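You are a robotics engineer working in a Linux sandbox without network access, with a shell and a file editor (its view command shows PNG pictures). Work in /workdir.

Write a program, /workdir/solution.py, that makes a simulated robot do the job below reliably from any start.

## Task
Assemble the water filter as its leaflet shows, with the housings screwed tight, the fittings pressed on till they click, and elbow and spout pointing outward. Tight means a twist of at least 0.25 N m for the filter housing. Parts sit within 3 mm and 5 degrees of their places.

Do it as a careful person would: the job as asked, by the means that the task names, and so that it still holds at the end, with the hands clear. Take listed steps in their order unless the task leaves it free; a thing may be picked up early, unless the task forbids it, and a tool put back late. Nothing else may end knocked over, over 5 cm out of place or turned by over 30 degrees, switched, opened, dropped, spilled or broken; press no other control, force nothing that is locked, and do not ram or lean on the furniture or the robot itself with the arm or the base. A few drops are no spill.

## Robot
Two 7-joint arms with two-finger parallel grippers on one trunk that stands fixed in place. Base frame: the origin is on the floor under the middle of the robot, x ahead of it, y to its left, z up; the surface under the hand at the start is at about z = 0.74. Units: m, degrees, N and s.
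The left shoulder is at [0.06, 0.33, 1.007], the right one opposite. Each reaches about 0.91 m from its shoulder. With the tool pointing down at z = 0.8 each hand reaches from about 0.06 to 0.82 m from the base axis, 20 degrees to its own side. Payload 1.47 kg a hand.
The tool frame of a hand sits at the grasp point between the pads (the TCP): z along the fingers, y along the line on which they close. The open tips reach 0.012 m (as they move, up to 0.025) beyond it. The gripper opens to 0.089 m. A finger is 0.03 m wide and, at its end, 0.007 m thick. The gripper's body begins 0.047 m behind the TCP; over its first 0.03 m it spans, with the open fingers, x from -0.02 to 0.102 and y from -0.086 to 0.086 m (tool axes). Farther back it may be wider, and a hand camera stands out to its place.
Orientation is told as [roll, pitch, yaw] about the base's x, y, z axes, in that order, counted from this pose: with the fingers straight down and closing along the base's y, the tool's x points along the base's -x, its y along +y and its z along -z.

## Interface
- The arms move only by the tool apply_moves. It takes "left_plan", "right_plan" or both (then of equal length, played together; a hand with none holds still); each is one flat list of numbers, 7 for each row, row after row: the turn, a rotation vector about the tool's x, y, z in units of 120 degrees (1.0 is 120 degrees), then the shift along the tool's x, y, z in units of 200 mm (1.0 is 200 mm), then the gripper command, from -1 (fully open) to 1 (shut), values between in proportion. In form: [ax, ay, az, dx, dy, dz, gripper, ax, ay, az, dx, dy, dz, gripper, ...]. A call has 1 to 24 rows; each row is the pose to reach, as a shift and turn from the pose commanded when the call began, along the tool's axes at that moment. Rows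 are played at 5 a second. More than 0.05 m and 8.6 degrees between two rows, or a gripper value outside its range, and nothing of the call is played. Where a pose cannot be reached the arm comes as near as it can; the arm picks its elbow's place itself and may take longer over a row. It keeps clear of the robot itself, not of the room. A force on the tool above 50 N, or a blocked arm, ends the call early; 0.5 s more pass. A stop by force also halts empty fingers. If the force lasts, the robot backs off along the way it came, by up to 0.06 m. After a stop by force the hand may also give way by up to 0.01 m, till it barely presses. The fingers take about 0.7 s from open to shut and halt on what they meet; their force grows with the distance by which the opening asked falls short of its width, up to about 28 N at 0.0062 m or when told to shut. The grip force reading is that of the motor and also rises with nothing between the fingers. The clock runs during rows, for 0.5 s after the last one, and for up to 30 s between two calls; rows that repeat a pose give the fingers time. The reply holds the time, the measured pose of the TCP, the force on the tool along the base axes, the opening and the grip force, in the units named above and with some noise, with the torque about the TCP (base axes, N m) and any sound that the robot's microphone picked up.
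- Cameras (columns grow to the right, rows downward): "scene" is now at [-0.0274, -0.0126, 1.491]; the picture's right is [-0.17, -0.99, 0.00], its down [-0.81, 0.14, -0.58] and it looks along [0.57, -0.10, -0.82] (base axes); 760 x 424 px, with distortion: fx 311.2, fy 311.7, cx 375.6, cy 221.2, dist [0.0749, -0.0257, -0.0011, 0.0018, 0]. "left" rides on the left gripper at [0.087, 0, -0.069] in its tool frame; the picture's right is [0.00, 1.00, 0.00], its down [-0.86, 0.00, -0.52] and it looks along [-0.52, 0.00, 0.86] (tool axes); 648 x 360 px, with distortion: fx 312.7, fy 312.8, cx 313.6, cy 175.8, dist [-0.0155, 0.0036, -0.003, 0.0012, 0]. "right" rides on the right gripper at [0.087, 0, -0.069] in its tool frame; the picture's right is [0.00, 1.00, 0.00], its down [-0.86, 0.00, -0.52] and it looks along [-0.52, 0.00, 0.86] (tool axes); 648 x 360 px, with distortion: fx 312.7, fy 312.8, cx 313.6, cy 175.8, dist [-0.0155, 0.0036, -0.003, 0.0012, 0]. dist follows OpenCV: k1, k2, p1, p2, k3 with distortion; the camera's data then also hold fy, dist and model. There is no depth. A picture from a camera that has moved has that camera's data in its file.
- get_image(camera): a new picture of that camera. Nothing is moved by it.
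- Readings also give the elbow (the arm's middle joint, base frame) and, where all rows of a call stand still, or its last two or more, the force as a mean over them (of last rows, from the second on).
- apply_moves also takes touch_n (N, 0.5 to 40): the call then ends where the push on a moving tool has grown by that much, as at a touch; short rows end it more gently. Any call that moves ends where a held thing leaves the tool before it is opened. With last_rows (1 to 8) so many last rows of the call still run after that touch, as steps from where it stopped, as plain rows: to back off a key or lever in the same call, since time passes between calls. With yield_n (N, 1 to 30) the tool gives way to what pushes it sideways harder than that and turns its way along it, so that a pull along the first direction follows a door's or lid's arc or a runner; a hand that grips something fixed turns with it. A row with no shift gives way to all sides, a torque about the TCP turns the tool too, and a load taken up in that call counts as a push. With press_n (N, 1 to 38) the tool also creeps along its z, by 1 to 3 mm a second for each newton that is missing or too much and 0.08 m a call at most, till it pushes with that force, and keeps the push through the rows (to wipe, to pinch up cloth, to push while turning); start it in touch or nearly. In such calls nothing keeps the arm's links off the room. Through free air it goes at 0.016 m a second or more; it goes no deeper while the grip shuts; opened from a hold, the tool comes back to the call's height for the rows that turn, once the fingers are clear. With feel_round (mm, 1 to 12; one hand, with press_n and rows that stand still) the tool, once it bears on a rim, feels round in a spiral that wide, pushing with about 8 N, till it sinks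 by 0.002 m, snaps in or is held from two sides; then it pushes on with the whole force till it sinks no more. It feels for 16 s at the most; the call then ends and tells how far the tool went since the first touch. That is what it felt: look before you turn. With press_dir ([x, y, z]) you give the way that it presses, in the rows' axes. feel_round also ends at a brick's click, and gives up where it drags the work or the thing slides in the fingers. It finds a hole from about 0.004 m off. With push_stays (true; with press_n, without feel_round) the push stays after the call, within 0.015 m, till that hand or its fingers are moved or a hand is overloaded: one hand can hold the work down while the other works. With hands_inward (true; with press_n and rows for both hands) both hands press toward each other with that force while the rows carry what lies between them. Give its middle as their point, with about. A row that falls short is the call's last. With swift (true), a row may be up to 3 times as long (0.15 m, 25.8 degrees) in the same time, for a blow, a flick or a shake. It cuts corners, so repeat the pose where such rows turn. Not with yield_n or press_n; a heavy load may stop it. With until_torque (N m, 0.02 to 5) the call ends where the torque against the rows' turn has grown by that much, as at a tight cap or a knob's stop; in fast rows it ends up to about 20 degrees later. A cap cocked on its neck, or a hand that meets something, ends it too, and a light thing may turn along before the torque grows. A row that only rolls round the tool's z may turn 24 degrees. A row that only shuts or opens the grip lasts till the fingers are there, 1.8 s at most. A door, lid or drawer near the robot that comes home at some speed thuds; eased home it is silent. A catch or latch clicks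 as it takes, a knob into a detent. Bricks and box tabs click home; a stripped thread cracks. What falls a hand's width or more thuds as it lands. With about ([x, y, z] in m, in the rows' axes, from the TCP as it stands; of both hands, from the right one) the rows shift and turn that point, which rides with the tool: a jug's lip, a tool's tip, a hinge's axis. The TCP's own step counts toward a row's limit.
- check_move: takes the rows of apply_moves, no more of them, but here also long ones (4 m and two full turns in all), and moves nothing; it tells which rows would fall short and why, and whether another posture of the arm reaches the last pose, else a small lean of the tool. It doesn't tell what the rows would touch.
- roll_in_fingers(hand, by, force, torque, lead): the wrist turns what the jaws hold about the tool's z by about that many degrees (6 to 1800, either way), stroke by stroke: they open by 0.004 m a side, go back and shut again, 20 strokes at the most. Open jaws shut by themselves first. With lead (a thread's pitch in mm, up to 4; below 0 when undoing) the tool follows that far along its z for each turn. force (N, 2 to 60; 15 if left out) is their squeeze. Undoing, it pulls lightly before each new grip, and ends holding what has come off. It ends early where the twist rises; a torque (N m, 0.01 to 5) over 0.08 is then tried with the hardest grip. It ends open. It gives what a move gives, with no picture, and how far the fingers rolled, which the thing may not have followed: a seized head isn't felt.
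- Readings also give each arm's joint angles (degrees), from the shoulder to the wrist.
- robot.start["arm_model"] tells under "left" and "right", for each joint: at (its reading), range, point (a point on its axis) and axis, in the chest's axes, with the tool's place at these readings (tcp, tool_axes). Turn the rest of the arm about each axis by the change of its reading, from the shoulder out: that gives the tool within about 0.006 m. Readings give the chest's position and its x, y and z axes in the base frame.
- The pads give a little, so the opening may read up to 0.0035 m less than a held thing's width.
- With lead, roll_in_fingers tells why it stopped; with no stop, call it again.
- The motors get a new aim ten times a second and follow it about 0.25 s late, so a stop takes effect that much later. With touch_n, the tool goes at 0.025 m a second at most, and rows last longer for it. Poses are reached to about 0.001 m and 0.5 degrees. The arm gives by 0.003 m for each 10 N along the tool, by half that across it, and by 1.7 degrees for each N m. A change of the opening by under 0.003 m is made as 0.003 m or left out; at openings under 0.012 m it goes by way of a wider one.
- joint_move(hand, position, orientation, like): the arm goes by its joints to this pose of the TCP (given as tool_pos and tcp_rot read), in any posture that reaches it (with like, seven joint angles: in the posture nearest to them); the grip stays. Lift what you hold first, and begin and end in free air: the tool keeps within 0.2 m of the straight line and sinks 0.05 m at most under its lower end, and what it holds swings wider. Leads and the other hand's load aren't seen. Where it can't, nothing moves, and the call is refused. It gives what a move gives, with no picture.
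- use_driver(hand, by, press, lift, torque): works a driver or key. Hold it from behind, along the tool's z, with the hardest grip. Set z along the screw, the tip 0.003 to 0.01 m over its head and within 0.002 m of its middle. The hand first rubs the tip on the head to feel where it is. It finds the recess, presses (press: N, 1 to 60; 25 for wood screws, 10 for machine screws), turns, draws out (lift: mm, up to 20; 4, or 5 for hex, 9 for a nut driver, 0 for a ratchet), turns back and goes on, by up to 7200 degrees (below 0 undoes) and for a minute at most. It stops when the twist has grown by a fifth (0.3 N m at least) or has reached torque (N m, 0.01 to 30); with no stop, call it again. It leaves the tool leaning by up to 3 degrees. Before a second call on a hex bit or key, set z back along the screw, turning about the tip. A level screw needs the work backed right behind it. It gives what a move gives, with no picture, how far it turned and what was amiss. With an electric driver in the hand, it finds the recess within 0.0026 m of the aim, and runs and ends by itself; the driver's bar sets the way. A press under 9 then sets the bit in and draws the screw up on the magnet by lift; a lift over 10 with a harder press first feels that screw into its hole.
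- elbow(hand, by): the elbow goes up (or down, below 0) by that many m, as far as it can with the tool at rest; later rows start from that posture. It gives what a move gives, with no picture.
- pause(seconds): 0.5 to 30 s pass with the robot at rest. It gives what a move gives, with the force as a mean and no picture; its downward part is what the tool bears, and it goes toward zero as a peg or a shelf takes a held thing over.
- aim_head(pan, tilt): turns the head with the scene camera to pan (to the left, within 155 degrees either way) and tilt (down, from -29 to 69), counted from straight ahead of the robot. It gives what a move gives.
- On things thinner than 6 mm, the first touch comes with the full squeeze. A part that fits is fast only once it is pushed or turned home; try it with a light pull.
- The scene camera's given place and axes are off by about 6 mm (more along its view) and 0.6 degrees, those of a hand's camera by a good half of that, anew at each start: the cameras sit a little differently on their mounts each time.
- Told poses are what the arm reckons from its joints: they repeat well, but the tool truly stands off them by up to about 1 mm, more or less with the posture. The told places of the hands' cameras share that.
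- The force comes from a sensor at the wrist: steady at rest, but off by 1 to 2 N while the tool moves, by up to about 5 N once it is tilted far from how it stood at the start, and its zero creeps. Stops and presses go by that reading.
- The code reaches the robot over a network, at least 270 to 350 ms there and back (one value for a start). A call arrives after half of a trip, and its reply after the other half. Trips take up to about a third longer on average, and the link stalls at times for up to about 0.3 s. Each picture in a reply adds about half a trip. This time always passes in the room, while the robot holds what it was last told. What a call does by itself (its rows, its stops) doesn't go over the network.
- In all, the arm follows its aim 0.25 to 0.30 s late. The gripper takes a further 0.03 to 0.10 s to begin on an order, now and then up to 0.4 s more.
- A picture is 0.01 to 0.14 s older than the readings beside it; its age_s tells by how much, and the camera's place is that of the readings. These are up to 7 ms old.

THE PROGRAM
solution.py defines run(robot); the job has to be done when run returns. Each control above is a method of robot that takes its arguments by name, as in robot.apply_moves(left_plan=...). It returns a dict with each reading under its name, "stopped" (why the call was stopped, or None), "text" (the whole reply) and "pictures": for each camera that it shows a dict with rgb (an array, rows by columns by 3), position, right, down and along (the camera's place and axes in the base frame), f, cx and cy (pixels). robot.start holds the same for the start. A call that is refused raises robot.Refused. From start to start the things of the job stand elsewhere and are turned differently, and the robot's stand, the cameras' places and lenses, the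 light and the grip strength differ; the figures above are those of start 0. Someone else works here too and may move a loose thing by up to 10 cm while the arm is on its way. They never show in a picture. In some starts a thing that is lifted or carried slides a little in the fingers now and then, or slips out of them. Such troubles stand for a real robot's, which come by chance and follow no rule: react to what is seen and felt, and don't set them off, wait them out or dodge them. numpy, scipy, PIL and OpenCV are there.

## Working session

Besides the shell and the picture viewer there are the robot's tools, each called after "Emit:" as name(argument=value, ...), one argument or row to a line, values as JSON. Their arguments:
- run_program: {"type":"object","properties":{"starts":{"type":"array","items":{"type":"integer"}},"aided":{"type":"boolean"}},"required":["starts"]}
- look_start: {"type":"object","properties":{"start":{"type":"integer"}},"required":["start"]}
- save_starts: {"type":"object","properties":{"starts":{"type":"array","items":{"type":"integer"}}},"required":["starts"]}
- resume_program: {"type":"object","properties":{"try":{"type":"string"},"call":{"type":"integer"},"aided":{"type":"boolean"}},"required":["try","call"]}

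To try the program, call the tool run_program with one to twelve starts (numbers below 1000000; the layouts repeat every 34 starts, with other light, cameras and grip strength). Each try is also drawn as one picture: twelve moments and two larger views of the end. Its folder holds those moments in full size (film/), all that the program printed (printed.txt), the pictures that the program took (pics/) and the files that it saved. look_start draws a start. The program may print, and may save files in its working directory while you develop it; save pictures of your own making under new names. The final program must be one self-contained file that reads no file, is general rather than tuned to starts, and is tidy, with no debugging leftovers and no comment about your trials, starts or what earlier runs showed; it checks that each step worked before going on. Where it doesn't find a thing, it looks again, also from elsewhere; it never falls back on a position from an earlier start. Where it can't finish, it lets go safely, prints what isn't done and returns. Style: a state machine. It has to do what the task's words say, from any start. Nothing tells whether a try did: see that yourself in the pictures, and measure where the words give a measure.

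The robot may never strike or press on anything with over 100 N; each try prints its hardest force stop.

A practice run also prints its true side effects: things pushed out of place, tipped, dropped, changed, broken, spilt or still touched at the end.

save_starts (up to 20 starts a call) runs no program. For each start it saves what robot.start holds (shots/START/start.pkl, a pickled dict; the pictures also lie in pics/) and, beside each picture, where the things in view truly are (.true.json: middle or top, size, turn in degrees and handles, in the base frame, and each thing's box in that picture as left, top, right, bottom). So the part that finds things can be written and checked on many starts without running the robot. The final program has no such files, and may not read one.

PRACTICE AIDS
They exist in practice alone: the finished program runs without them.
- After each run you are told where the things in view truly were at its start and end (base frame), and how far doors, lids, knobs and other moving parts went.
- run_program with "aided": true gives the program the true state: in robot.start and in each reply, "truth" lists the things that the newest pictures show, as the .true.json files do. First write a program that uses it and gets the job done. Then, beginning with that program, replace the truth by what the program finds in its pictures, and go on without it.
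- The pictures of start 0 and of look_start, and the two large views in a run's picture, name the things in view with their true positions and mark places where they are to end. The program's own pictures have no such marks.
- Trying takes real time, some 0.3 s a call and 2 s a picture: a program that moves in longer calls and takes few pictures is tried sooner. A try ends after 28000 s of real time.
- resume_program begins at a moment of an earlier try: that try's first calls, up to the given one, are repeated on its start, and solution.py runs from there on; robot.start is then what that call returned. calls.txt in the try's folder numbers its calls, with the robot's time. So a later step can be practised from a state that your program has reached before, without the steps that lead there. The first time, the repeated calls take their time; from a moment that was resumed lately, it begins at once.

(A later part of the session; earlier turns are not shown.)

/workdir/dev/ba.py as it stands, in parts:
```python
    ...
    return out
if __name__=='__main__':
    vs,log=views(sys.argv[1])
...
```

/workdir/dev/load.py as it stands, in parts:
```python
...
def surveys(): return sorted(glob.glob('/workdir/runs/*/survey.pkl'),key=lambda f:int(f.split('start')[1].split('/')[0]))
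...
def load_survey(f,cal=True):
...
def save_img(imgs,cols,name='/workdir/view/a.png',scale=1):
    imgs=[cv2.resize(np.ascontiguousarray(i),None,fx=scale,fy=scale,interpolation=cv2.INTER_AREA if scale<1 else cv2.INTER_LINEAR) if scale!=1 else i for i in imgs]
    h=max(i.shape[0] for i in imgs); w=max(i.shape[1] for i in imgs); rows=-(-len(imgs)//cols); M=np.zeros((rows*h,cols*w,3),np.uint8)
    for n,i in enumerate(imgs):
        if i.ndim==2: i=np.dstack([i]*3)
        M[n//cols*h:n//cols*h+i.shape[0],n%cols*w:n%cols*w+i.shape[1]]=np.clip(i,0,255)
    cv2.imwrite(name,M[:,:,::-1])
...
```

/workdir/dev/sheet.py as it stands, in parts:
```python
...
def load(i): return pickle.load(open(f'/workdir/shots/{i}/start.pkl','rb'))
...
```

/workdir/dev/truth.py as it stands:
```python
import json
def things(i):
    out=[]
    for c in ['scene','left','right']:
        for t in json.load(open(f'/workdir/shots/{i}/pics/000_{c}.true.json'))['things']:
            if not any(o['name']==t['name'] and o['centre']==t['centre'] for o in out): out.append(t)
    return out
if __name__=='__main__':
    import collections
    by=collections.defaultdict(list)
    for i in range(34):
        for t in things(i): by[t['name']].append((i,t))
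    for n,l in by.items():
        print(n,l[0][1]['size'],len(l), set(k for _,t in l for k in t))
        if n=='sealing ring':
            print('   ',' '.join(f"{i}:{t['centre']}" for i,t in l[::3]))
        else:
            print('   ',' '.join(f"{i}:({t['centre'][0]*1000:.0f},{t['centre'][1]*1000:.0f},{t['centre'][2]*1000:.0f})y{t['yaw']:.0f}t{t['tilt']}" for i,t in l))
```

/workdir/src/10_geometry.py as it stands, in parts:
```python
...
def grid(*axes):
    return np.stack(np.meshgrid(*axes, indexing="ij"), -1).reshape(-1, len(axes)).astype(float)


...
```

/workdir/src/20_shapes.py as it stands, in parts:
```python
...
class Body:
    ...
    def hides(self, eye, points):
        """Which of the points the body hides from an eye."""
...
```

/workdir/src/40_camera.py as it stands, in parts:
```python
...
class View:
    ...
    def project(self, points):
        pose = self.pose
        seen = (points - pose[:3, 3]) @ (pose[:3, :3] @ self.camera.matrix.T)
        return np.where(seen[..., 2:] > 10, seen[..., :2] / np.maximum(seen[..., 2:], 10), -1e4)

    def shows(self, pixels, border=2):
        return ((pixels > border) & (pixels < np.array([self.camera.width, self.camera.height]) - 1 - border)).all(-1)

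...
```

```bash
cd /workdir && cat src/50_sight.py dev/load.py dev/t1.py dev/survey_prog.py
```

```text
# --------------------------------------------------------------------------------------------
# Finding things: a search over coloured regions, then a fit to the edges
# --------------------------------------------------------------------------------------------

PAINTS = ["elsewhere", "wood", "teal", "paper", "chrome", "glass", "white", "black", "grey", "orange", "red", "green", "blue"]
REST_TILTS = {"ring": (0,), "plug": (0, 42, 126, 180), "gauge": (0, 66, 90, 180), "knob": (0, 90, 180)}
FLAT = np.array([1, 1, 0, 0, 0, 1.0])
FREE = np.ones(6)


def nudged(poses, steps, pivots):
    """Poses shifted and turned about pivots by steps of (x, y, z, rotation vector)."""
    return frame(origin=pivots + steps[..., :3]) @ spin(steps[..., 3:]) @ frame(origin=-pivots) @ poses


def find_table(views):
    """The near right and far left corners of the wooden top."""
    xs, ys = np.arange(100, 1400, 5), np.arange(-1100, 1000, 5)
    floor, votes = grid(xs, ys, [TABLE]), 0
    for view in views:
        pixels = view.project(floor)
        wood = view.likeness["wood"] > np.maximum(np.max([view.likeness[name] for name in COLOURS if name != "wood"], 0), 1)
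        seen = view.shows(pixels) & ~view.fingers.hides(view.eye, floor) & (norm(floor - view.eye) < 1000)
        votes = votes + seen * np.where(view.look_up(wood, pixels), 1, -0.7)
    wood = ndimage.binary_opening(votes.reshape(len(xs), len(ys)) > 0.9, iterations=2)
    patches, _ = ndimage.label(ndimage.binary_dilation(wood, iterations=2))
    wood &= patches == np.argmax(np.bincount(patches[wood]))
    rows, columns = np.flatnonzero(wood.sum(1) > 12), np.flatnonzero(wood.sum(0) > 12)
    return np.array([[xs[rows[0]], ys[columns[0]]], [xs[rows[-1]], ys[columns[-1]]]], float)


class Evidence:
    """How strongly the pixels of a view speak for each colour, beyond what known things explain."""

    def __init__(self, view, table, bodies):
        self.view, self.maps = view, {}
        self.expected = np.zeros(view.rgb.shape[:2], np.uint8)
        self.cover, self.blind = np.zeros_like(self.expected), np.zeros_like(self.expected)
        view.paint(self.expected, grid(np.linspace(*table[:, 0], 30), np.linspace(*table[:, 1], 30), [TABLE]), 1)
        for body in sorted(bodies, key=lambda body: (body.kind not in FURNISHINGS, -norm(body.centre - view.eye))):
            for solid in sorted(body.solids, key=lambda solid: solid.colour != "glass"):
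                points = moved(body.pose, skin(solid, max(solid.half[0] / 3, max(solid.half) / 8)))
                view.paint(self.expected, points, PAINTS.index(solid.colour), 0 if solid.colour == "teal" else 2)
                if solid.colour != "teal":
                    view.paint(self.cover, points, 1)
                if body.kind == "ring":
                    self.blind[self.expected == PAINTS.index("red")] = 0
        for solid in view.fingers.solids:
            view.paint(self.blind, moved(view.tool, skin(solid, 10)), 1, 3)

    def likeness(self, colour):
        known = self.view.likeness
        if colour == "glass":
            return np.maximum(known["glass on teal"], known["glass on wood"]).astype(np.float32)
        return known["white" if colour == "paper" else colour].astype(np.float32)

    def background(self):
        """The log-likelihood of each pixel if it shows what is expected there."""
        if "background" not in self.maps:
            anything = np.max(list(self.view.likeness.values()), 0).astype(np.float32)
            loose = {"elsewhere": 0.3, "paper": 1.5, "chrome": 0, "glass": 0}
            layers = [anything - loose[name] if name in loose else self.likeness(name) for name in PAINTS]
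            for name in ("paper", "white"):
                layers[PAINTS.index(name)] = np.maximum(self.likeness("white"), anything - 1.5)
            self.maps["background"] = np.take_along_axis(np.array(layers), self.expected[None], 0)[0]
        return self.maps["background"]

    def of(self, colour):
        """A map from -1 (this colour is not here) to 1 (it is here, and nothing known explains it)."""
        if colour not in self.maps:
            if colour == "chrome":
                odds = np.where((self.expected == 0) | (self.cover > 0), 0, np.clip(3 - self.background(), -1, 2))
            else:
                rivals = [likeness for name, likeness in self.view.likeness.items() if not name.startswith(colour[:5])
                          and (colour, name) != ("paper", "white")]
                odds = self.likeness(colour) - np.maximum(self.background(), np.max(rivals, 0) - np.float32(2.5))
            odds = np.clip(odds / 2.5, np.where(self.cover, -0.2, -0.5 if colour == "paper" else -1), 1)
            odds = cv2.GaussianBlur(np.where(self.blind, 0, odds).astype(np.float32), (0, 0), 0.8)
            odds[[0, -1]], odds[:, [0, -1]] = 0, 0
            self.maps[colour] = odds
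        return self.maps[colour]


def probes(body, count):
    """Points spread over the outside of a body, by colour."""
    spread = {}
    for solid in body.solids:
        points = skin(solid, body.reach / 14)
        spread.setdefault(solid.colour, []).append(points[body.gap(moved(body.pose, points)) > -0.05])
    spread = {colour: np.vstack(points) for colour, points in spread.items()}
    total = sum(np.sqrt(len(points)) for points in spread.values())
    return {colour: points[np.random.default_rng(0).permutation(len(points))[:int(count * np.sqrt(len(points)) / total)]]
            for colour, points in spread.items()}


def region_score(points, poses, evidence):
    """For each pose, the mean evidence under the probe points, summed over the views."""
    score = np.zeros(len(poses))
    for colour, local in points.items():
        placed = moved(poses, local).astype(np.float32)
        for item in evidence:
            score += item.view.look_up(item.of(colour), item.view.project(placed)).sum(1)
    return score / sum(map(len, points.values()))


def coloured_spots(colour, evidence, table, heights, rng):
    """Points in space at which several views see a colour."""
    spots = []
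    for item in evidence:
        pixels = np.argwhere(item.of(colour) > 0.45)[:, ::-1]
        if len(pixels):
            rays = item.view.rays(pixels[rng.integers(len(pixels), size=min(len(pixels), 300))])
            rays = rays[rays[:, 2] < -0.1]
            spots.append(item.view.eye + rays[:, None] * ((heights - item.view.eye[2]) / rays[:, 2:])[..., None])
    if not spots:
        return np.zeros((0, 3))
    spots = np.concatenate(spots)
    votes = sum(item.view.look_up(item.of(colour), item.view.project(spots)) for item in evidence)
    votes[((spots[..., :2] < table[0] - 30) | (spots[..., :2] > table[1] + 30)).any(-1)] = 0
    best = np.argmax(votes + rng.uniform(0, 0.3, votes.shape), 1)
    spots, votes = spots[np.arange(len(spots)), best], votes[np.arange(len(spots)), best]
    return spots[votes > max(1.1, 0.25 * votes.max(initial=0))]


def guesses(body, spots, rng, count=2500):
    """Random poses of a body that put its first solid on one of the spots."""
    rotation = turn(Z, rng.uniform(0, 360, count))
    if body.kind not in FURNISHINGS:
        resting = rng.choice(REST_TILTS.get(body.kind, (0, 90, 90)), count)
        lean = np.where(rng.random(count) < 0.8, resting, np.degrees(np.arccos(rng.uniform(-1, 1, count))))
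        rotation = rotation @ turn(Y, lean) @ turn(Z, rng.uniform(0, 360, count))
    anchors = rng.choice(skin(body.solids[0], body.reach / 10), count)
    origins = rng.choice(spots, count) - np.einsum("nij,nj->ni", rotation[:, :3, :3], anchors)
    if body.kind in FURNISHINGS:
        origins[:, 2] = TABLE
    return frame(rotation[:, :3, :3], origins)


def distinct(body, poses, scores, count, apart):
    """The best of some poses that differ from each other in place or bearing."""
    marks = moved(poses, body.middle + body.reach * np.array([Z, -Z, X if body.kind in SIDED else 0 * X]))
    chosen, left = [], np.argsort(-scores)
    while len(left) and len(chosen) < count:
        chosen.append(left[0])
        left = left[norm(marks[left] - marks[left[0]]).max(1) > apart]
    return poses[chosen], scores[chosen]


SIDED = ("elbow", "spout", *FURNISHINGS)


def climb(body, poses, evidence, rng, start=0.25, rounds=14, tries=24):
    """Lets each pose wander toward better agreement with the coloured regions."""
    points = probes(body, 90)
    scale = (FLAT if body.kind in FURNISHINGS else FREE) * np.repeat([body.reach, 57], 3)
    for size in np.geomspace(start, 0.012, rounds):
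        steps = rng.normal(size=(len(poses), tries, 6)) * scale * size * (rng.random((len(poses), tries, 6)) < 0.6)
        steps[:, 0] = 0
        trials = nudged(poses[:, None], steps, point_of(poses, body.middle)[:, None])
        lowest = moved(trials, np.vstack(list(points.values())))[..., 2].min(-1) - TABLE
        scores = region_score(points, trials.reshape(-1, 4, 4), evidence).reshape(lowest.shape)
        scores -= 0.1 * np.maximum(-1 - lowest, 0) + 0.005 * np.maximum(lowest - 16, 0)
        poses, scores = trials[np.arange(len(poses)), scores.argmax(1)], scores.max(1)
    return poses, scores


def edge_profiles(body, view, others, span):
    """The visible outline points of a body, their normals in the picture, and the strength of
    the edges found along these normals, in steps of half a pixel."""
    eye = point_of(inverse(body.pose), view.eye)
    pieces = [outline(solid, eye, 4 * norm(body.centre - view.eye) / view.camera.matrix[0, 0]) for solid in body.solids]
    local, ways = (np.vstack(part) for part in zip(*pieces))
    points = moved(body.pose, local)
    pixels = view.project(points)
    along = view.project(moved(body.pose, local + ways)) - pixels
    keep = view.shows(pixels, 4) & (norm(along) > 0.1) & (points[:, 2] > TABLE - 1)
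    for other in (body, view.fingers, *others):
        keep[keep] = ~other.hides(view.eye, points[keep])
    if not keep.any():
        return None
    along, pixels = unit(along[keep]), pixels[keep]
    normals = along[:, ::-1] * (1, -1)
    line = pixels[:, None] + normals[:, None] * np.arange(-span - 1, span + 1.1, 0.5)[:, None]
    tones = sum(cv2.remap(view.smooth, (line + aside * along[:, None]).astype(np.float32), None, cv2.INTER_LINEAR,
                          borderMode=cv2.BORDER_REPLICATE) for aside in (-1.2, 0, 1.2)) / 3
    return local[keep], pixels, normals, norm(tones[:, 3:-1] - tones[:, 1:-3])


def fit_edges(body, views, others, spread, axes=np.eye(3), spans=(5, 3, 2)):
    """Moves a body, by about `spread` along and about `axes`, until its outline lies on the edges
    in the views.  Returns the share of the outline that found an edge."""
    start, pivot, rng = body.pose, body.centre, np.random.default_rng(0)
    values, support = np.zeros(6), 0.0

    def pose_at(values):
        return nudged(start, ((values * spread).reshape(values.shape[:-1] + (2, 3)) @ axes.T).reshape(values.shape), pivot)

    for span in spans:
        strengths, slopes = [], []
        for view in views:
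            found = edge_profiles(body, view, others, span)
            if found:
                local, pixels, normals, strength = found
                shifted = view.project(moved(pose_at(values + 0.01 * np.eye(6)), local))
                slopes.append(np.sum((shifted - pixels) * normals, -1).T / 0.01)
                strengths.append(strength)
        if not strengths:
            return 0.0
        strength, slope = np.vstack(strengths), np.vstack(slopes)
        rows, step = np.arange(len(slope)), np.zeros(6)
        if span > 3:
            merit = np.pad(strength / (strength + 0.5), ((0, 0), (1, 1)), constant_values=0.2)
            for size in np.geomspace(1, 0.04, 10):
                trials = step + size * rng.normal(size=(300, 6)) * (np.arange(300) > 0)[:, None]
                columns = np.clip(np.rint(2 * (trials @ slope.T + span)) + 1, 0, merit.shape[1] - 1).astype(int)
                step = trials[np.argmax(merit[rows, columns].mean(1) - 0.002 * np.sum((values + trials) ** 2, 1))]
        offsets = np.arange(-span, span + 0.1, 0.5)
        peaks = (strength[:, 1:-1] >= strength[:, :-2]) & (strength[:, 1:-1] > strength[:, 2:])
        nearness = np.exp(-((offsets[1:-1] - (slope @ step)[:, None]) / 1.6) ** 2)
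        column = np.argmax(peaks * strength[:, 1:-1] * nearness, 1) + 1
        before, top, after = (strength[rows, column + i] for i in (-1, 0, 1))
        target = offsets[column] + np.clip(0.25 * (after - before) / np.maximum(2 * top - before - after, 1e-6), -0.5, 0.5)
        trust = peaks[rows, column - 1] * top ** 2 / (top ** 2 + 0.35 ** 2)
        for _ in range(4):
            weight = trust / (1 + ((slope @ step - target) / 0.6) ** 2) * min(1, 150 / len(rows))
            step = np.linalg.solve(slope.T @ (slope * weight[:, None]) + np.eye(6), slope.T @ (weight * target) - values)
        values = values + step
        body.pose, support = pose_at(values), np.mean(trust * (np.abs(slope @ step - target) < 0.9))
    return support


def area_score(body, evidence):
    """The evidence inside a body's outline as a share of the outline's area, for each view."""
    shares = []
    for item in evidence:
        view, solids = item.view, body.solids
        drawn = np.zeros_like(item.expected)
        for solid in sorted(solids, key=lambda s: (s.colour != "glass", -norm(point_of(body.pose @ s.pose, 0 * Z) - view.eye))):
            view.paint(drawn, moved(body.pose, skin(solid, max(solid.half[0] / 4, max(solid.half) / 8))), PAINTS.index(solid.colour))
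            if solid.bore and len(solids) == 1:
                view.paint(drawn, moved(body.pose @ solid.pose, circle(24) * solid.bore), 0)
        total = sum(item.of(colour)[drawn == PAINTS.index(colour)].sum() for colour in {solid.colour for solid in solids})
        shares.append(total / (view.camera.matrix[0, 0] * body.reach / norm(body.centre - view.eye)) ** 2)
    return np.array(shares)


def search(kind, views, table, known, count=1):
    """The likeliest bodies of a kind in the views, apart from the known ones, with their scores."""
    rng, body = np.random.default_rng(len(views)), Body(kind, np.eye(4))
    evidence = [Evidence(view, table, known) for view in views]
    heights = TABLE + (np.arange(2, 140, 3) if kind not in FURNISHINGS else np.unique(body.skin[:, 2].round(-1) + 4))
    spots = coloured_spots(body.solids[0].colour, evidence, table, heights, rng)
    if len(spots) == 0:
        return []
    poses = guesses(body, spots, rng)
    poses, _ = distinct(body, poses, region_score(probes(body, 40), poses, evidence), 24 + 12 * count, 0.5 * body.reach)
    poses, scores = climb(body, poses, evidence, rng)
    found = []
    while len(found) < count and len(poses):
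        here = norm(point_of(poses, body.middle) - point_of(poses[np.argmax(scores)], body.middle)) < 0.75 * body.reach
        rivals = []
        for pose in distinct(body, poses[here], scores[here], 4, 0.3 * body.reach)[0]:
            rival = Body(kind, pose)
            support = fit_edges(rival, views, known, (FLAT if kind in FURNISHINGS else FREE) * (3, 3, 3, 6, 6, 6))
            rivals.append((area_score(rival, evidence).sum() * (0.5 + support), support, rival))
        best = max(rivals, key=lambda rival: rival[0])
        found.append((best[2], scores[here].max(), best[1],[(round(r[0],2),round(r[1],2)) for r in rivals]))
        poses, scores = poses[~here], scores[~here]
    return found
import glob,pickle,time,os,sys
import numpy as np
np.set_printoptions(precision=1,suppress=True,linewidth=170)
for _f in sorted(glob.glob('/workdir/src/[0-9]*.py')): exec(compile(open(_f).read(),_f,'exec'))
KIND={'filter base':'base','sealing ring':'ring','sediment cartridge':'sediment','carbon cartridge':'carbon','resin cartridge':'resin','cartridge plug':'plug','filter housing':'housing','inlet elbow':'elbow','pressure gauge':'gauge','flow knob':'knob','filter spout':'spout'}
def surveys(): return sorted(glob.glob('/workdir/runs/*/survey.pkl'),key=lambda f:int(f.split('start')[1].split('/')[0]))
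def sid(f): return int(f.split('start')[1].split('/')[0])
def load_survey(f,cal=True):
    d=pickle.load(open(f,'rb')); s=d['start']
    cams={k:Camera(s['pictures'][k]) for k in ('left','right')}
    views=[View(cams[k],s['pictures'][k],1000*s[k+'_grip_width']) for k in cams]
    views+=[View(cams[k],p['pictures'][k],1000*r[k+'_grip_width']) for k,r,p in d['views']]
    if cal:
        c=f[:-4]+'_cal.pkl'
        if not os.path.exists(c): calibrate(list(cams.values()),views); pickle.dump({k:v.mount for k,v in cams.items()},open(c,'wb'))
        for k,m in pickle.load(open(c,'rb')).items(): cams[k].mount=m
    return s,cams,views
def truth_bodies(truth):
    out=[]
    for t in truth:
        k=KIND.get(t['name'])
        if not k: continue
        b=Body(k,np.eye(4)); R=turn(Z,t['yaw'])@turn(Y,t['tilt'] if t['tilt']>8 else 0)
        b.pose=frame(origin=1000*np.array(t['centre']))@R@frame(origin=-b.middle); b.t=t; out.append(b)
    return out
def save_img(imgs,cols,name='/workdir/view/a.png',scale=1):
    imgs=[cv2.resize(np.ascontiguousarray(i),None,fx=scale,fy=scale,interpolation=cv2.INTER_AREA if scale<1 else cv2.INTER_LINEAR) if scale!=1 else i for i in imgs]
    h=max(i.shape[0] for i in imgs); w=max(i.shape[1] for i in imgs); rows=-(-len(imgs)//cols); M=np.zeros((rows*h,cols*w,3),np.uint8)
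    for n,i in enumerate(imgs):
        if i.ndim==2: i=np.dstack([i]*3)
        M[n//cols*h:n//cols*h+i.shape[0],n%cols*w:n%cols*w+i.shape[1]]=np.clip(i,0,255)
    cv2.imwrite(name,M[:,:,::-1])
def prep(f):
    s,cams,views=load_survey(f)
    for c in cams.values(): find_wood(c,views)
    for v in views: v.weigh_colours()
    return s,cams,views
def draw(view,bodies,img=None,sc=1):
    img=cv2.resize(view.rgb,None,fx=sc,fy=sc,interpolation=cv2.INTER_CUBIC) if img is None else img
    for b in bodies:
        eye=point_of(inverse(b.pose),view.eye)
        P=moved(b.pose,np.vstack([outline(s,eye,3)[0] for s in b.solids]))
        keep=~b.hides(view.eye,P)&~view.fingers.hides(view.eye,P)
        for u in (view.project(P[keep])+0.5)*sc-0.5:
            if abs(u).max()<5000: cv2.circle(img,(int(round(u[0])),int(round(u[1]))),1 if sc>2 else 0,(255,0,255),-1)
    return img
exec(open('/workdir/dev/load.py').read())
f=surveys()[int(sys.argv[1])]
t=time.time(); s,cams,views=prep(f); print(time.time()-t)
table=find_table(views); print(table,time.time()-t)
known=[]; T=truth_bodies(s['truth'])
for kind,n in (('leaflet',1),('ring board',2),('base',1),('ring',3),('plug',3),('resin',1),('housing',3),('knob',1),('sediment',1),('carbon',1),('gauge',1),('spout',1),('elbow',1)):
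    t=time.time(); F=search(kind,views,table,known,n)
    for b,sc,sup,riv in F:
        tt=[x for x in T if x.kind==kind]; err=''
        if tt: x=min(tt,key=lambda x:norm(x.centre-b.centre)); err=(b.centre-x.centre,x.t['yaw'],x.t['tilt'])
        print(kind,b.centre,round(heading(b.pose),1),round(tilt(b.pose),1),'sc %.1f sup %.2f'%(sc,sup),*err,[(float(a),float(b)) for a,b in riv],'%.1fs'%(time.time()-t))
        known.append(b)
save_img([draw(v,known) for v in views],3,scale=1)
import pickle,time
def run(robot):
    out=dict(start=robot.start,views=[])
    def pose(r,side): return frame(Rotation.from_euler('xyz',r[side+'_tcp_rot'],degrees=True).as_matrix(),1000*np.array(r[side+'_tool_pos']))@TOOL_DOWN
    ch={s:Chain(robot.start,s) for s in ('left','right')}
    def go(side,G):
        q,st=ch[side].solve(G[None]); assert np.isfinite(st[0])
        return robot.joint_move(hand=side,position=(G[:3,3]/1000).tolist(),orientation=Rotation.from_matrix((G@TOOL_DOWN)[:3,:3]).as_euler('xyz',degrees=True).tolist(),like=q[0].tolist())
    V=[((600,380,740),470,30,36),((570,370,740),440,82,33),((440,300,740),440,180,33),((590,160,740),440,-90,33),((700,90,740),440,-60,27)]
    def park(side,sg): return go(side,shift(270,sg*370,1130)@turn(Z,sg*-70)@TOOL_DOWN)
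    park('right',-1)
    for side,sg in (('left',1),('right',-1)):
        for t,d,a,l in V:
            r=go(side,looking_at((t[0],t[1]*sg,t[2]),d,a*sg,l))
            p=robot.get_image(camera=side)
            out['views'].append((side,r,p))
            if r['stopped']: print(r['stopped'])
        if side=='left': park(side,sg)
    pickle.dump(out,open('survey.pkl','wb'))
```

```bash
cd /workdir && python3 dev/t1.py 4 2>&1 | cut -c1-200; python3 dev/truth.py | head -60 | cut -c1-260
```

```text
1.6916630268096924
[[ 400. -610.]
 [1190.  620.]] 2.5298900604248047
leaflet [779.7  -8.1 872.6] -57.9 0.0 sc 2.9 sup 0.20 [(1.76, 0.25), (1.53, 0.18000000715255737), (2.62, 0.20000000298023224), (1.81, 0.15000000596046448)] 1.1s
ring board [ 597.3 -279.1  751. ] -0.8 0.0 sc 3.4 sup 0.15 [(3.16, 0.2199999988079071), (3.41, 0.15000000596046448), (3.61, 0.15000000596046448), (2.35, 0.10999999940395355)] 2.7s
ring board [587.  304.7 751. ] -180.0 0.0 sc 3.3 sup 0.21 [(2.05, 0.18000000715255737), (2.02, 0.1899999976158142), (0.44, 0.15000000596046448), (2.27, 0.20999999344348907)] 2.7s
base [637.   20.6 771. ] -89.8 0.0 sc 3.3 sup 0.52 [-0.  -0.4  0. ] -90.0 0 [(8.0, 0.5199999809265137), (5.59, 0.2199999988079071), (3.4, 0.20999999344348907), (3.57, 0.2199999988079071)] 2.2s
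ring [519.9 216.8 758.9] 168.4 179.5 sc 7.6 sup 0.83 [-0.1 -1.2  0.9] -90.0 0 [(12.28, 0.8299999833106995), (12.35, 0.8299999833106995), (11.8, 0.7900000214576721), (8.84, 0.6800000071525574)] 2.5s
ring [519.8 303.7 758.8] 123.0 179.2 sc 6.1 sup 0.84 [-0.2 -1.3  0.8] -90.0 0 [(9.55, 0.8299999833106995), (9.59, 0.8399999737739563), (6.4, 0.6399999856948853), (3.89, 0.5099999904632568)] 2.5s
ring [519.8 390.1 758.7] -170.7 179.0 sc 5.1 sup 0.83 [-0.2 -1.9  0.7] -90.0 0 [(8.49, 0.8299999833106995), (8.44, 0.8199999928474426), (6.83, 0.75), (5.49, 0.6600000262260437)] 2.5s
plug [573.9 377.7 761. ] 46.3 40.3 sc 5.2 sup 0.78 [-0.1 -2.3 -1. ] 98.0 40 [(21.06, 0.7799999713897705), (16.85, 0.6299999952316284), (14.23, 0.5199999809265137), (13.84, 0.5299999713897705)] 2.0s
plug [687.4 368.3 761.8] -1.5 3.5 sc 4.7 sup 0.76 [-0.6 -1.7 -1.2] -8.0 0 [(10.69, 0.38999998569488525), (15.03, 0.5600000023841858), (19.58, 0.7599999904632568), (14.57, 0.5099999904632568)] 2.0s
plug [524.3 464.3 751.7] 10.7 23.0 sc 3.9 sup 0.59 [ 0.3 -1.7 -3.3] 104.0 0 [(7.75, 0.4099999964237213), (12.85, 0.5899999737739563), (9.88, 0.4399999976158142), (7.65, 0.4099999964237213)] 2.0s
resin [444.4 425.4 788.4] 11.9 179.8 sc 2.7 sup 0.93 [ 0.4 -1.6 -1.6] 159.0 0 [(5.71, 0.9300000071525574), (5.7, 0.9200000166893005), (2.95, 0.4000000059604645), (1.8, 0.3400000035762787)] 1.1s
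housing [ 591.7 -203.7  774.8] 26.5 87.4 sc 3.5 sup 0.51 [-0.3 -1.7 -1.2] -56.0 90 [(7.85, 0.5099999904632568), (7.17, 0.44999998807907104), (5.64, 0.3400000035762787), (1.74, 0.20000000298023224)] 2.
housing [ 694.6 -284.2  807.4] 177.5 1.8 sc 1.4 sup 0.54 [ 0.6  0.8 -2.6] -95.0 0 [(0.69, 0.5400000214576721)] 2.2s
housing [ 651.1 -470.9  766.8] 172.8 89.8 sc 1.4 sup 0.57 [ 0.1 -3.9 -1.2] -96.0 90 [(3.91, 0.5699999928474426), (0.3, 0.23000000417232513), (1.28, 0.3100000023841858), (-2.29, 0.18000000715255737)] 2
knob [504.  -91.2 751.6] 71.7 178.5 sc 4.6 sup 0.86 [ 0.  -0.2 -0.4] -158.0 0 [(16.48, 0.4099999964237213), (24.06, 0.8600000143051147), (15.5, 0.4099999964237213), (23.82, 0.8500000238418579)] 1.2s
sediment [674.5 284.4 796.7] -114.9 0.2 sc 5.8 sup 0.94 [-0.5 -1.6 -1.3] -126.0 0 [(12.74, 0.9399999976158142), (12.74, 0.9399999976158142), (2.31, 0.1599999964237213)] 1.2s
carbon [798.5 163.5 786.9] 132.2 133.5 sc 3.6 sup 0.92 [-0.5 -1.5 -0.1] 115.0 46 [(13.1, 0.9200000166893005), (13.08, 0.9100000262260437), (8.44, 0.4699999988079071), (9.26, 0.5799999833106995)] 1.3s
gauge [ 503.6 -242.5  765.1] 142.1 0.5 sc 4.4 sup 0.80 [-0.4  0.5  0.1] 78.0 0 [(13.02, 0.7900000214576721), (13.03, 0.800000011920929), (5.38, 0.33000001311302185), (6.67, 0.38999998569488525)] 1.3s
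spout [481.1 280.6 771.8] -11.8 96.1 sc 5.0 sup 0.24 [(1.33, 0.1899999976158142), (1.36, 0.23999999463558197), (1.31, 0.25), (1.12, 0.17000000178813934)] 1.9s
elbow [514.3 389.  760.9] 117.2 115.7 sc 4.1 sup 0.39 [-300.7  802.    11.9] 167.0 90 [(4.95, 0.4099999964237213), (5.56, 0.38999998569488525), (4.69, 0.36000001430511475), (5.12, 0.3499999940395355)]
filter base [0.28, 0.15, 0.062] 34 {'box', 'name', 'size', 'centre', 'yaw', 'tilt', 'foot_top_z'}
    0:(512,-115,771)y22t0 1:(613,-49,771)y97t0 2:(672,4,771)y-2t0 3:(485,34,771)y172t0 4:(637,22,771)y-90t0 5:(506,-186,771)y-91t0 6:(628,9,771)y-90t0 7:(526,-25,771)y177t0 8:(573,11,771)y-84t0 9:(608,6,771)y-83t0 10:(531,-6,771)y-178t0 11:(426,-122,771)y-180t
sealing ring [0.056, 0.056, 0.005] 102 {'box', 'name', 'size', 'centre', 'yaw', 'tilt', 'foot_top_z'}
    0:[0.42, 0.292, 0.758] 1:[0.47, 0.342, 0.758] 2:[0.62, 0.392, 0.758] 3:[0.42, 0.392, 0.758] 4:[0.52, 0.392, 0.758] 5:[0.42, 0.192, 0.758] 6:[0.518, 0.377, 0.758] 7:[0.47, 0.342, 0.758] 8:[0.52, 0.392, 0.758] 9:[0.519, 0.4, 0.758] 10:[0.47, 0.342, 0.758] 11
sediment cartridge [0.036, 0.038, 0.1] 34 {'box', 'name', 'size', 'centre', 'yaw', 'tilt', 'foot_top_z'}
    0:(619,226,798)y162t0 1:(663,262,798)y-78t0 2:(795,305,798)y-90t0 3:(577,291,798)y-123t0 4:(675,286,798)y-126t0 5:(618,119,798)y115t0 6:(709,339,798)y178t0 7:(605,196,798)y176t0 8:(696,352,798)y151t0 9:(652,306,798)y-172t0 10:(655,241,798)y43t0 11:(568,152
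cartridge plug [0.036, 0.036, 0.03] 102 {'box', 'name', 'size', 'centre', 'yaw', 'tilt', 'foot_top_z'}
    0:(505,275,765)y-90t0 0:(534,133,762)y118t40 0:(591,49,755)y-43t0 1:(555,325,765)y-90t0 1:(555,255,765)y-90t0 1:(681,143,763)y-38t0 2:(705,375,765)y-90t0 2:(705,305,765)y-90t0 2:(695,440,755)y-156t0 3:(536,368,762)y144t40 3:(505,305,765)y-90t0 3:(662,205,7
carbon cartridge [0.036, 0.038, 0.1] 34 {'box', 'name', 'size', 'centre', 'yaw', 'tilt', 'foot_top_z'}
    0:(457,407,790)y21t0 1:(383,224,790)y-171t0 2:(748,218,798)y167t0 3:(384,496,790)y-44t0 4:(799,165,787)y115t46 5:(406,285,790)y120t0 6:(444,8,790)y112t0 7:(652,140,798)y-102t0 8:(745,52,790)y-22t0 9:(474,61,790)y167t0 10:(511,416,790)y79t0 11:(285,49,790)y
resin cartridge [0.036, 0.038, 0.1] 34 {'box', 'name', 'size', 'centre', 'yaw', 'tilt', 'foot_top_z'}
    0:(342,102,790)y-43t0 1:(762,328,790)y176t0 2:(577,139,790)y42t0 3:(340,256,790)y-5t0 4:(444,427,790)y159t0 5:(564,18,798)y94t0 6:(750,210,798)y-86t0 7:(767,338,790)y44t0 8:(808,411,790)y-25t0 9:(571,489,758)y-179t90 10:(451,458,790)y175t0 11:(634,81,781)y
filter housing [0.056, 0.056, 0.124] 102 {'box', 'name', 'size', 'centre', 'yaw', 'tilt', 'foot_top_z'}
    0:(622,-308,776)y0t90 0:(524,-341,776)y-31t90 0:(534,-544,773)y-90t95 1:(748,-622,768)y113t90 1:(641,-347,776)y-143t90 1:(545,-510,772)y-91t94 2:(846,-194,775)y0t89 2:(726,-232,776)y90t90 2:(612,-466,768)y-17t90 3:(316,-374,770)y180t97 3:(593,-286,776)y-2t
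inlet elbow [0.044, 0.02, 0.032] 34 {'box', 'name', 'size', 'centre', 'yaw', 'tilt', 'foot_top_z'}
    0:(338,-341,749)y3t90 1:(450,-462,756)y-11t90 2:(838,-123,749)y172t90 3:(583,-457,749)y-49t90 4:(815,-412,749)y167t90 5:(386,-160,749)y-134t90 6:(463,-188,751)y74t68 7:(393,-148,749)y-157t90 8:(435,-135,749)y99t90 9:(431,-420,749)y126t90 10:(415,-508,749)y
pressure gauge [0.034, 0.034, 0.034] 34 {'box', 'name', 'size', 'centre', 'yaw', 'tilt', 'foot_top_z'}
    0:(547,-414,765)y29t0 1:(486,-323,765)y46t0 2:(643,-286,765)y-108t0 3:(438,-347,765)y-30t0 4:(504,-243,765)y78t0 5:(426,-522,765)y-145t0 6:(696,-229,765)y87t0 7:(456,-305,765)y85t0 8:(620,-227,765)y-19t0 9:(555,-247,765)y-3t0 10:(529,-280,765)y91t0 11:(521
flow knob [0.028, 0.028, 0.024] 34 {'box', 'name', 'size', 'centre', 'yaw', 'tilt', 'foot_top_z'}
    0:(451,-475,760)y-90t0 1:(421,-107,752)y36t0 2:(551,-294,752)y147t0 3:(398,-132,752)y-130t0 4:(504,-91,752)y-158t0 5:(357,-408,752)y-131t0 6:(439,-270,752)y-85t0 7:(434,-177,752)y-43t0 8:(687,-200,760)y-37t0 9:(434,-192,752)y-99t0 10:(655,-129,752)y-63t0 1
```

View /workdir/view/a.png

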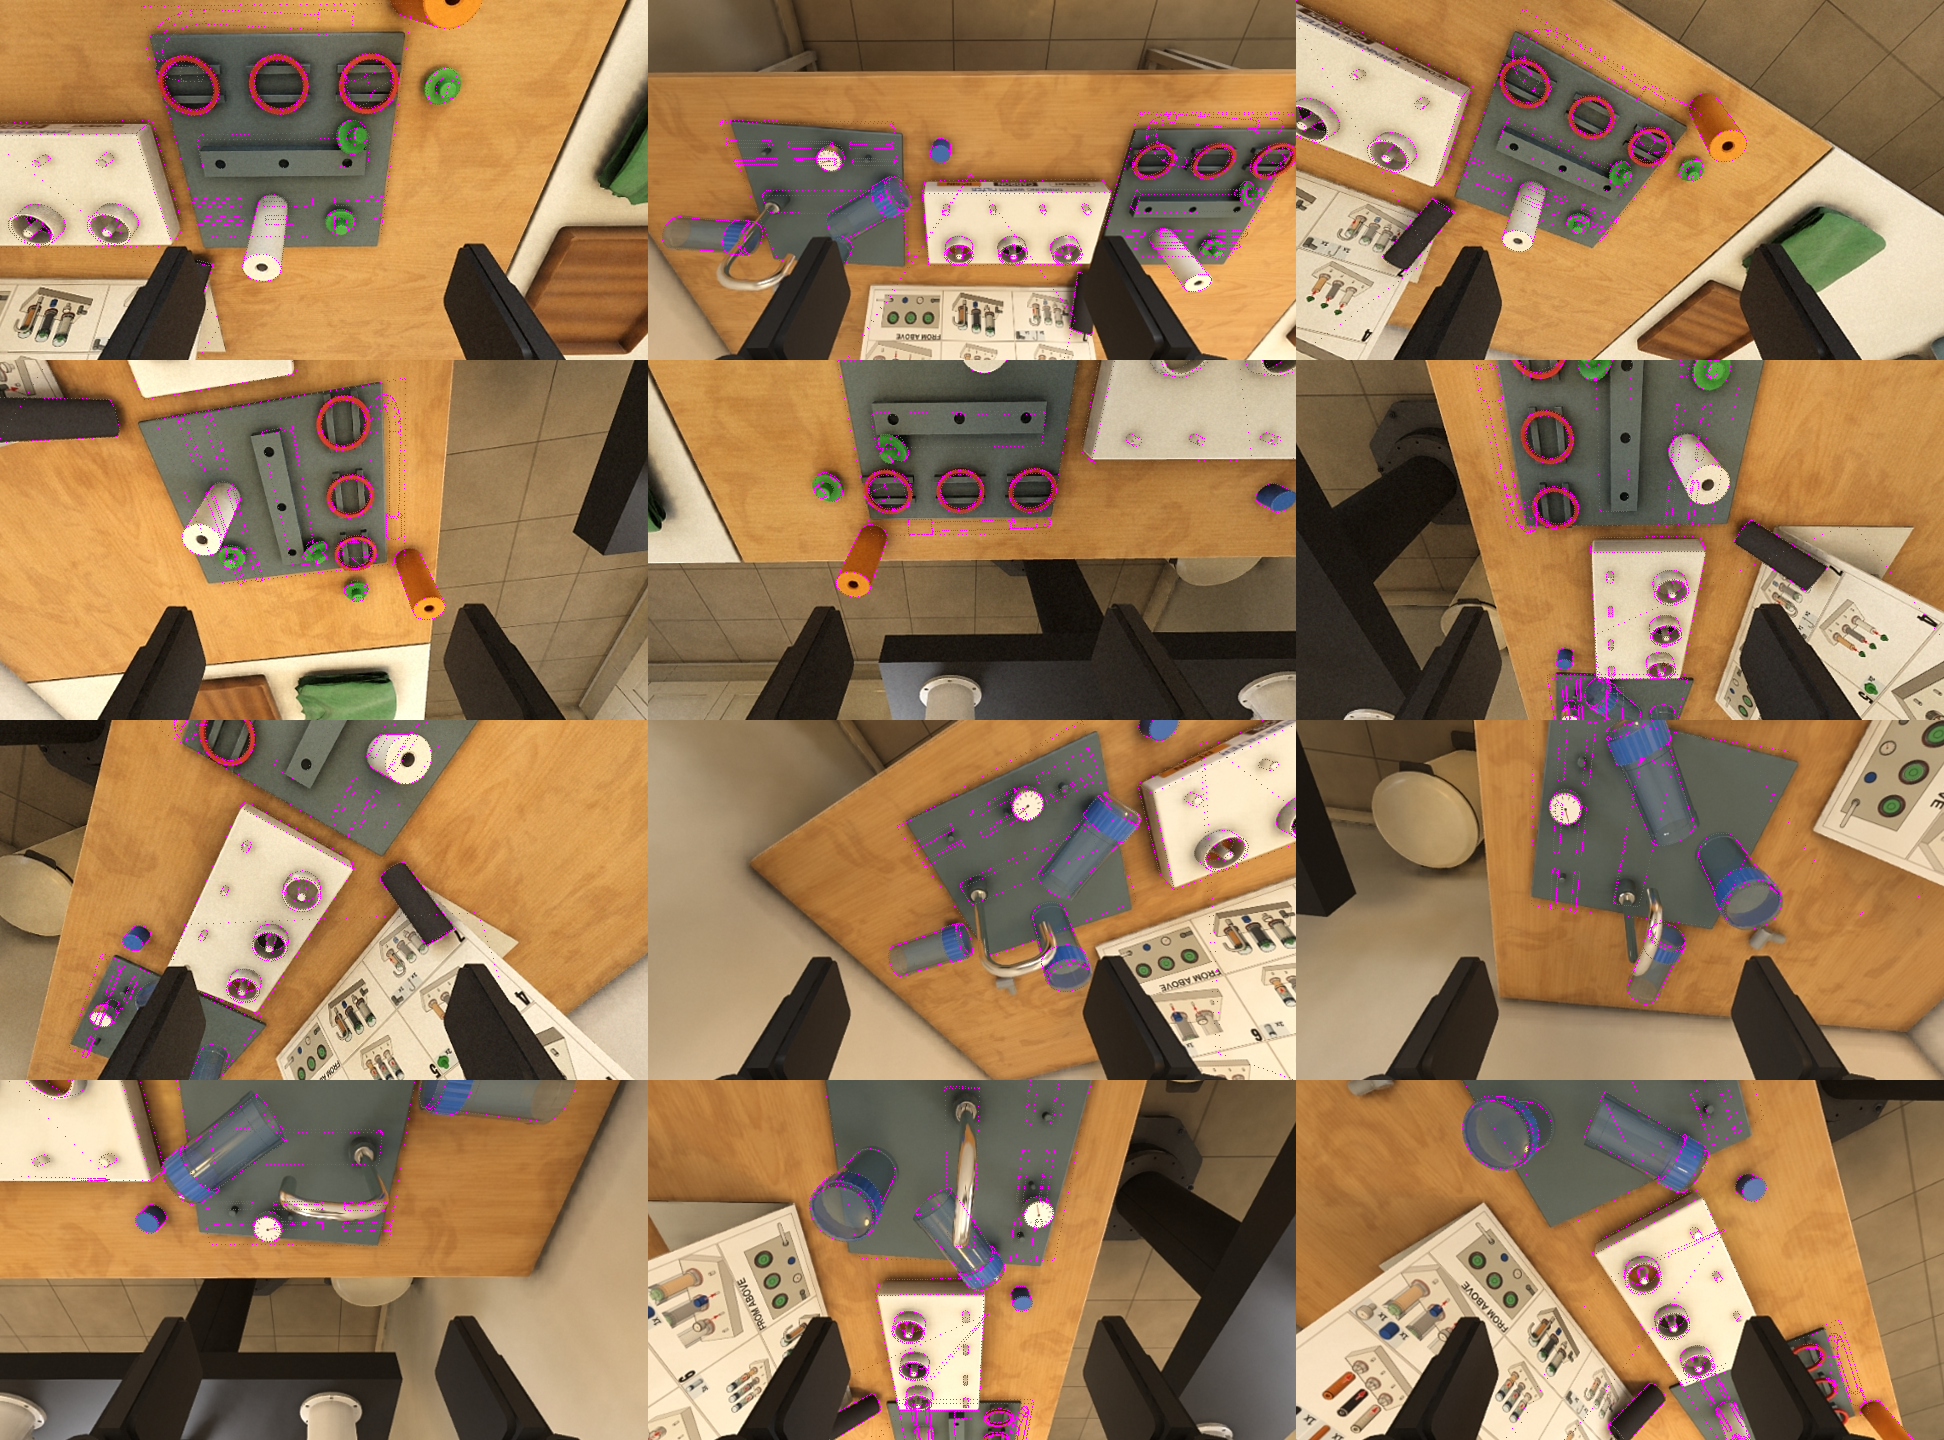

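```bash
cd /workdir && cat > dev/ortho.py <<'E'
exec(open('/workdir/dev/load.py').read())
def ortho(views,z,x0=250,x1=1000,y0=-650,y1=650,res=1.5):
    xs,ys=np.arange(x1,x0,-res),np.arange(y1,y0,-res); P=grid(xs,ys,[z]); out=[]
    for v in views:
        px=v.project(P); ok=v.shows(px)&~v.fingers.hides(v.eye,P)
        im=cv2.remap(v.rgb,px.reshape(len(xs),len(ys),2).astype(np.float32),None,cv2.INTER_LINEAR).astype(np.float32)
        im[~ok.reshape(len(xs),len(ys))]=np.nan; out.append(im)
    im=np.nan_to_num(np.nanmedian(out,0)).astype(np.uint8).copy()
    for x in range(300,x1,100): cv2.putText(im,str(x),(0,int((x1-x)/res)+4),0,0.4,(0,255,255)); cv2.line(im,(25,int((x1-x)/res)),(im.shape[1],int((x1-x)/res)),(0,255,255),1) if 0 else None
    for x in range(300,x1,100):
        for y in range(-600,y1,100): cv2.drawMarker(im,(int((y1-y)/res),int((x1-x)/res)),(0,255,255),cv2.MARKER_CROSS,5)
    return im
if __name__=='__main__':
    import warnings; warnings.simplefilter('ignore')
    save_img([ortho(load_survey(surveys()[int(i)])[2],748) for i in sys.argv[1:]],2)
E
python3 dev/ortho.py 0 2 4 6 9 11
```

```text
(no output)
```

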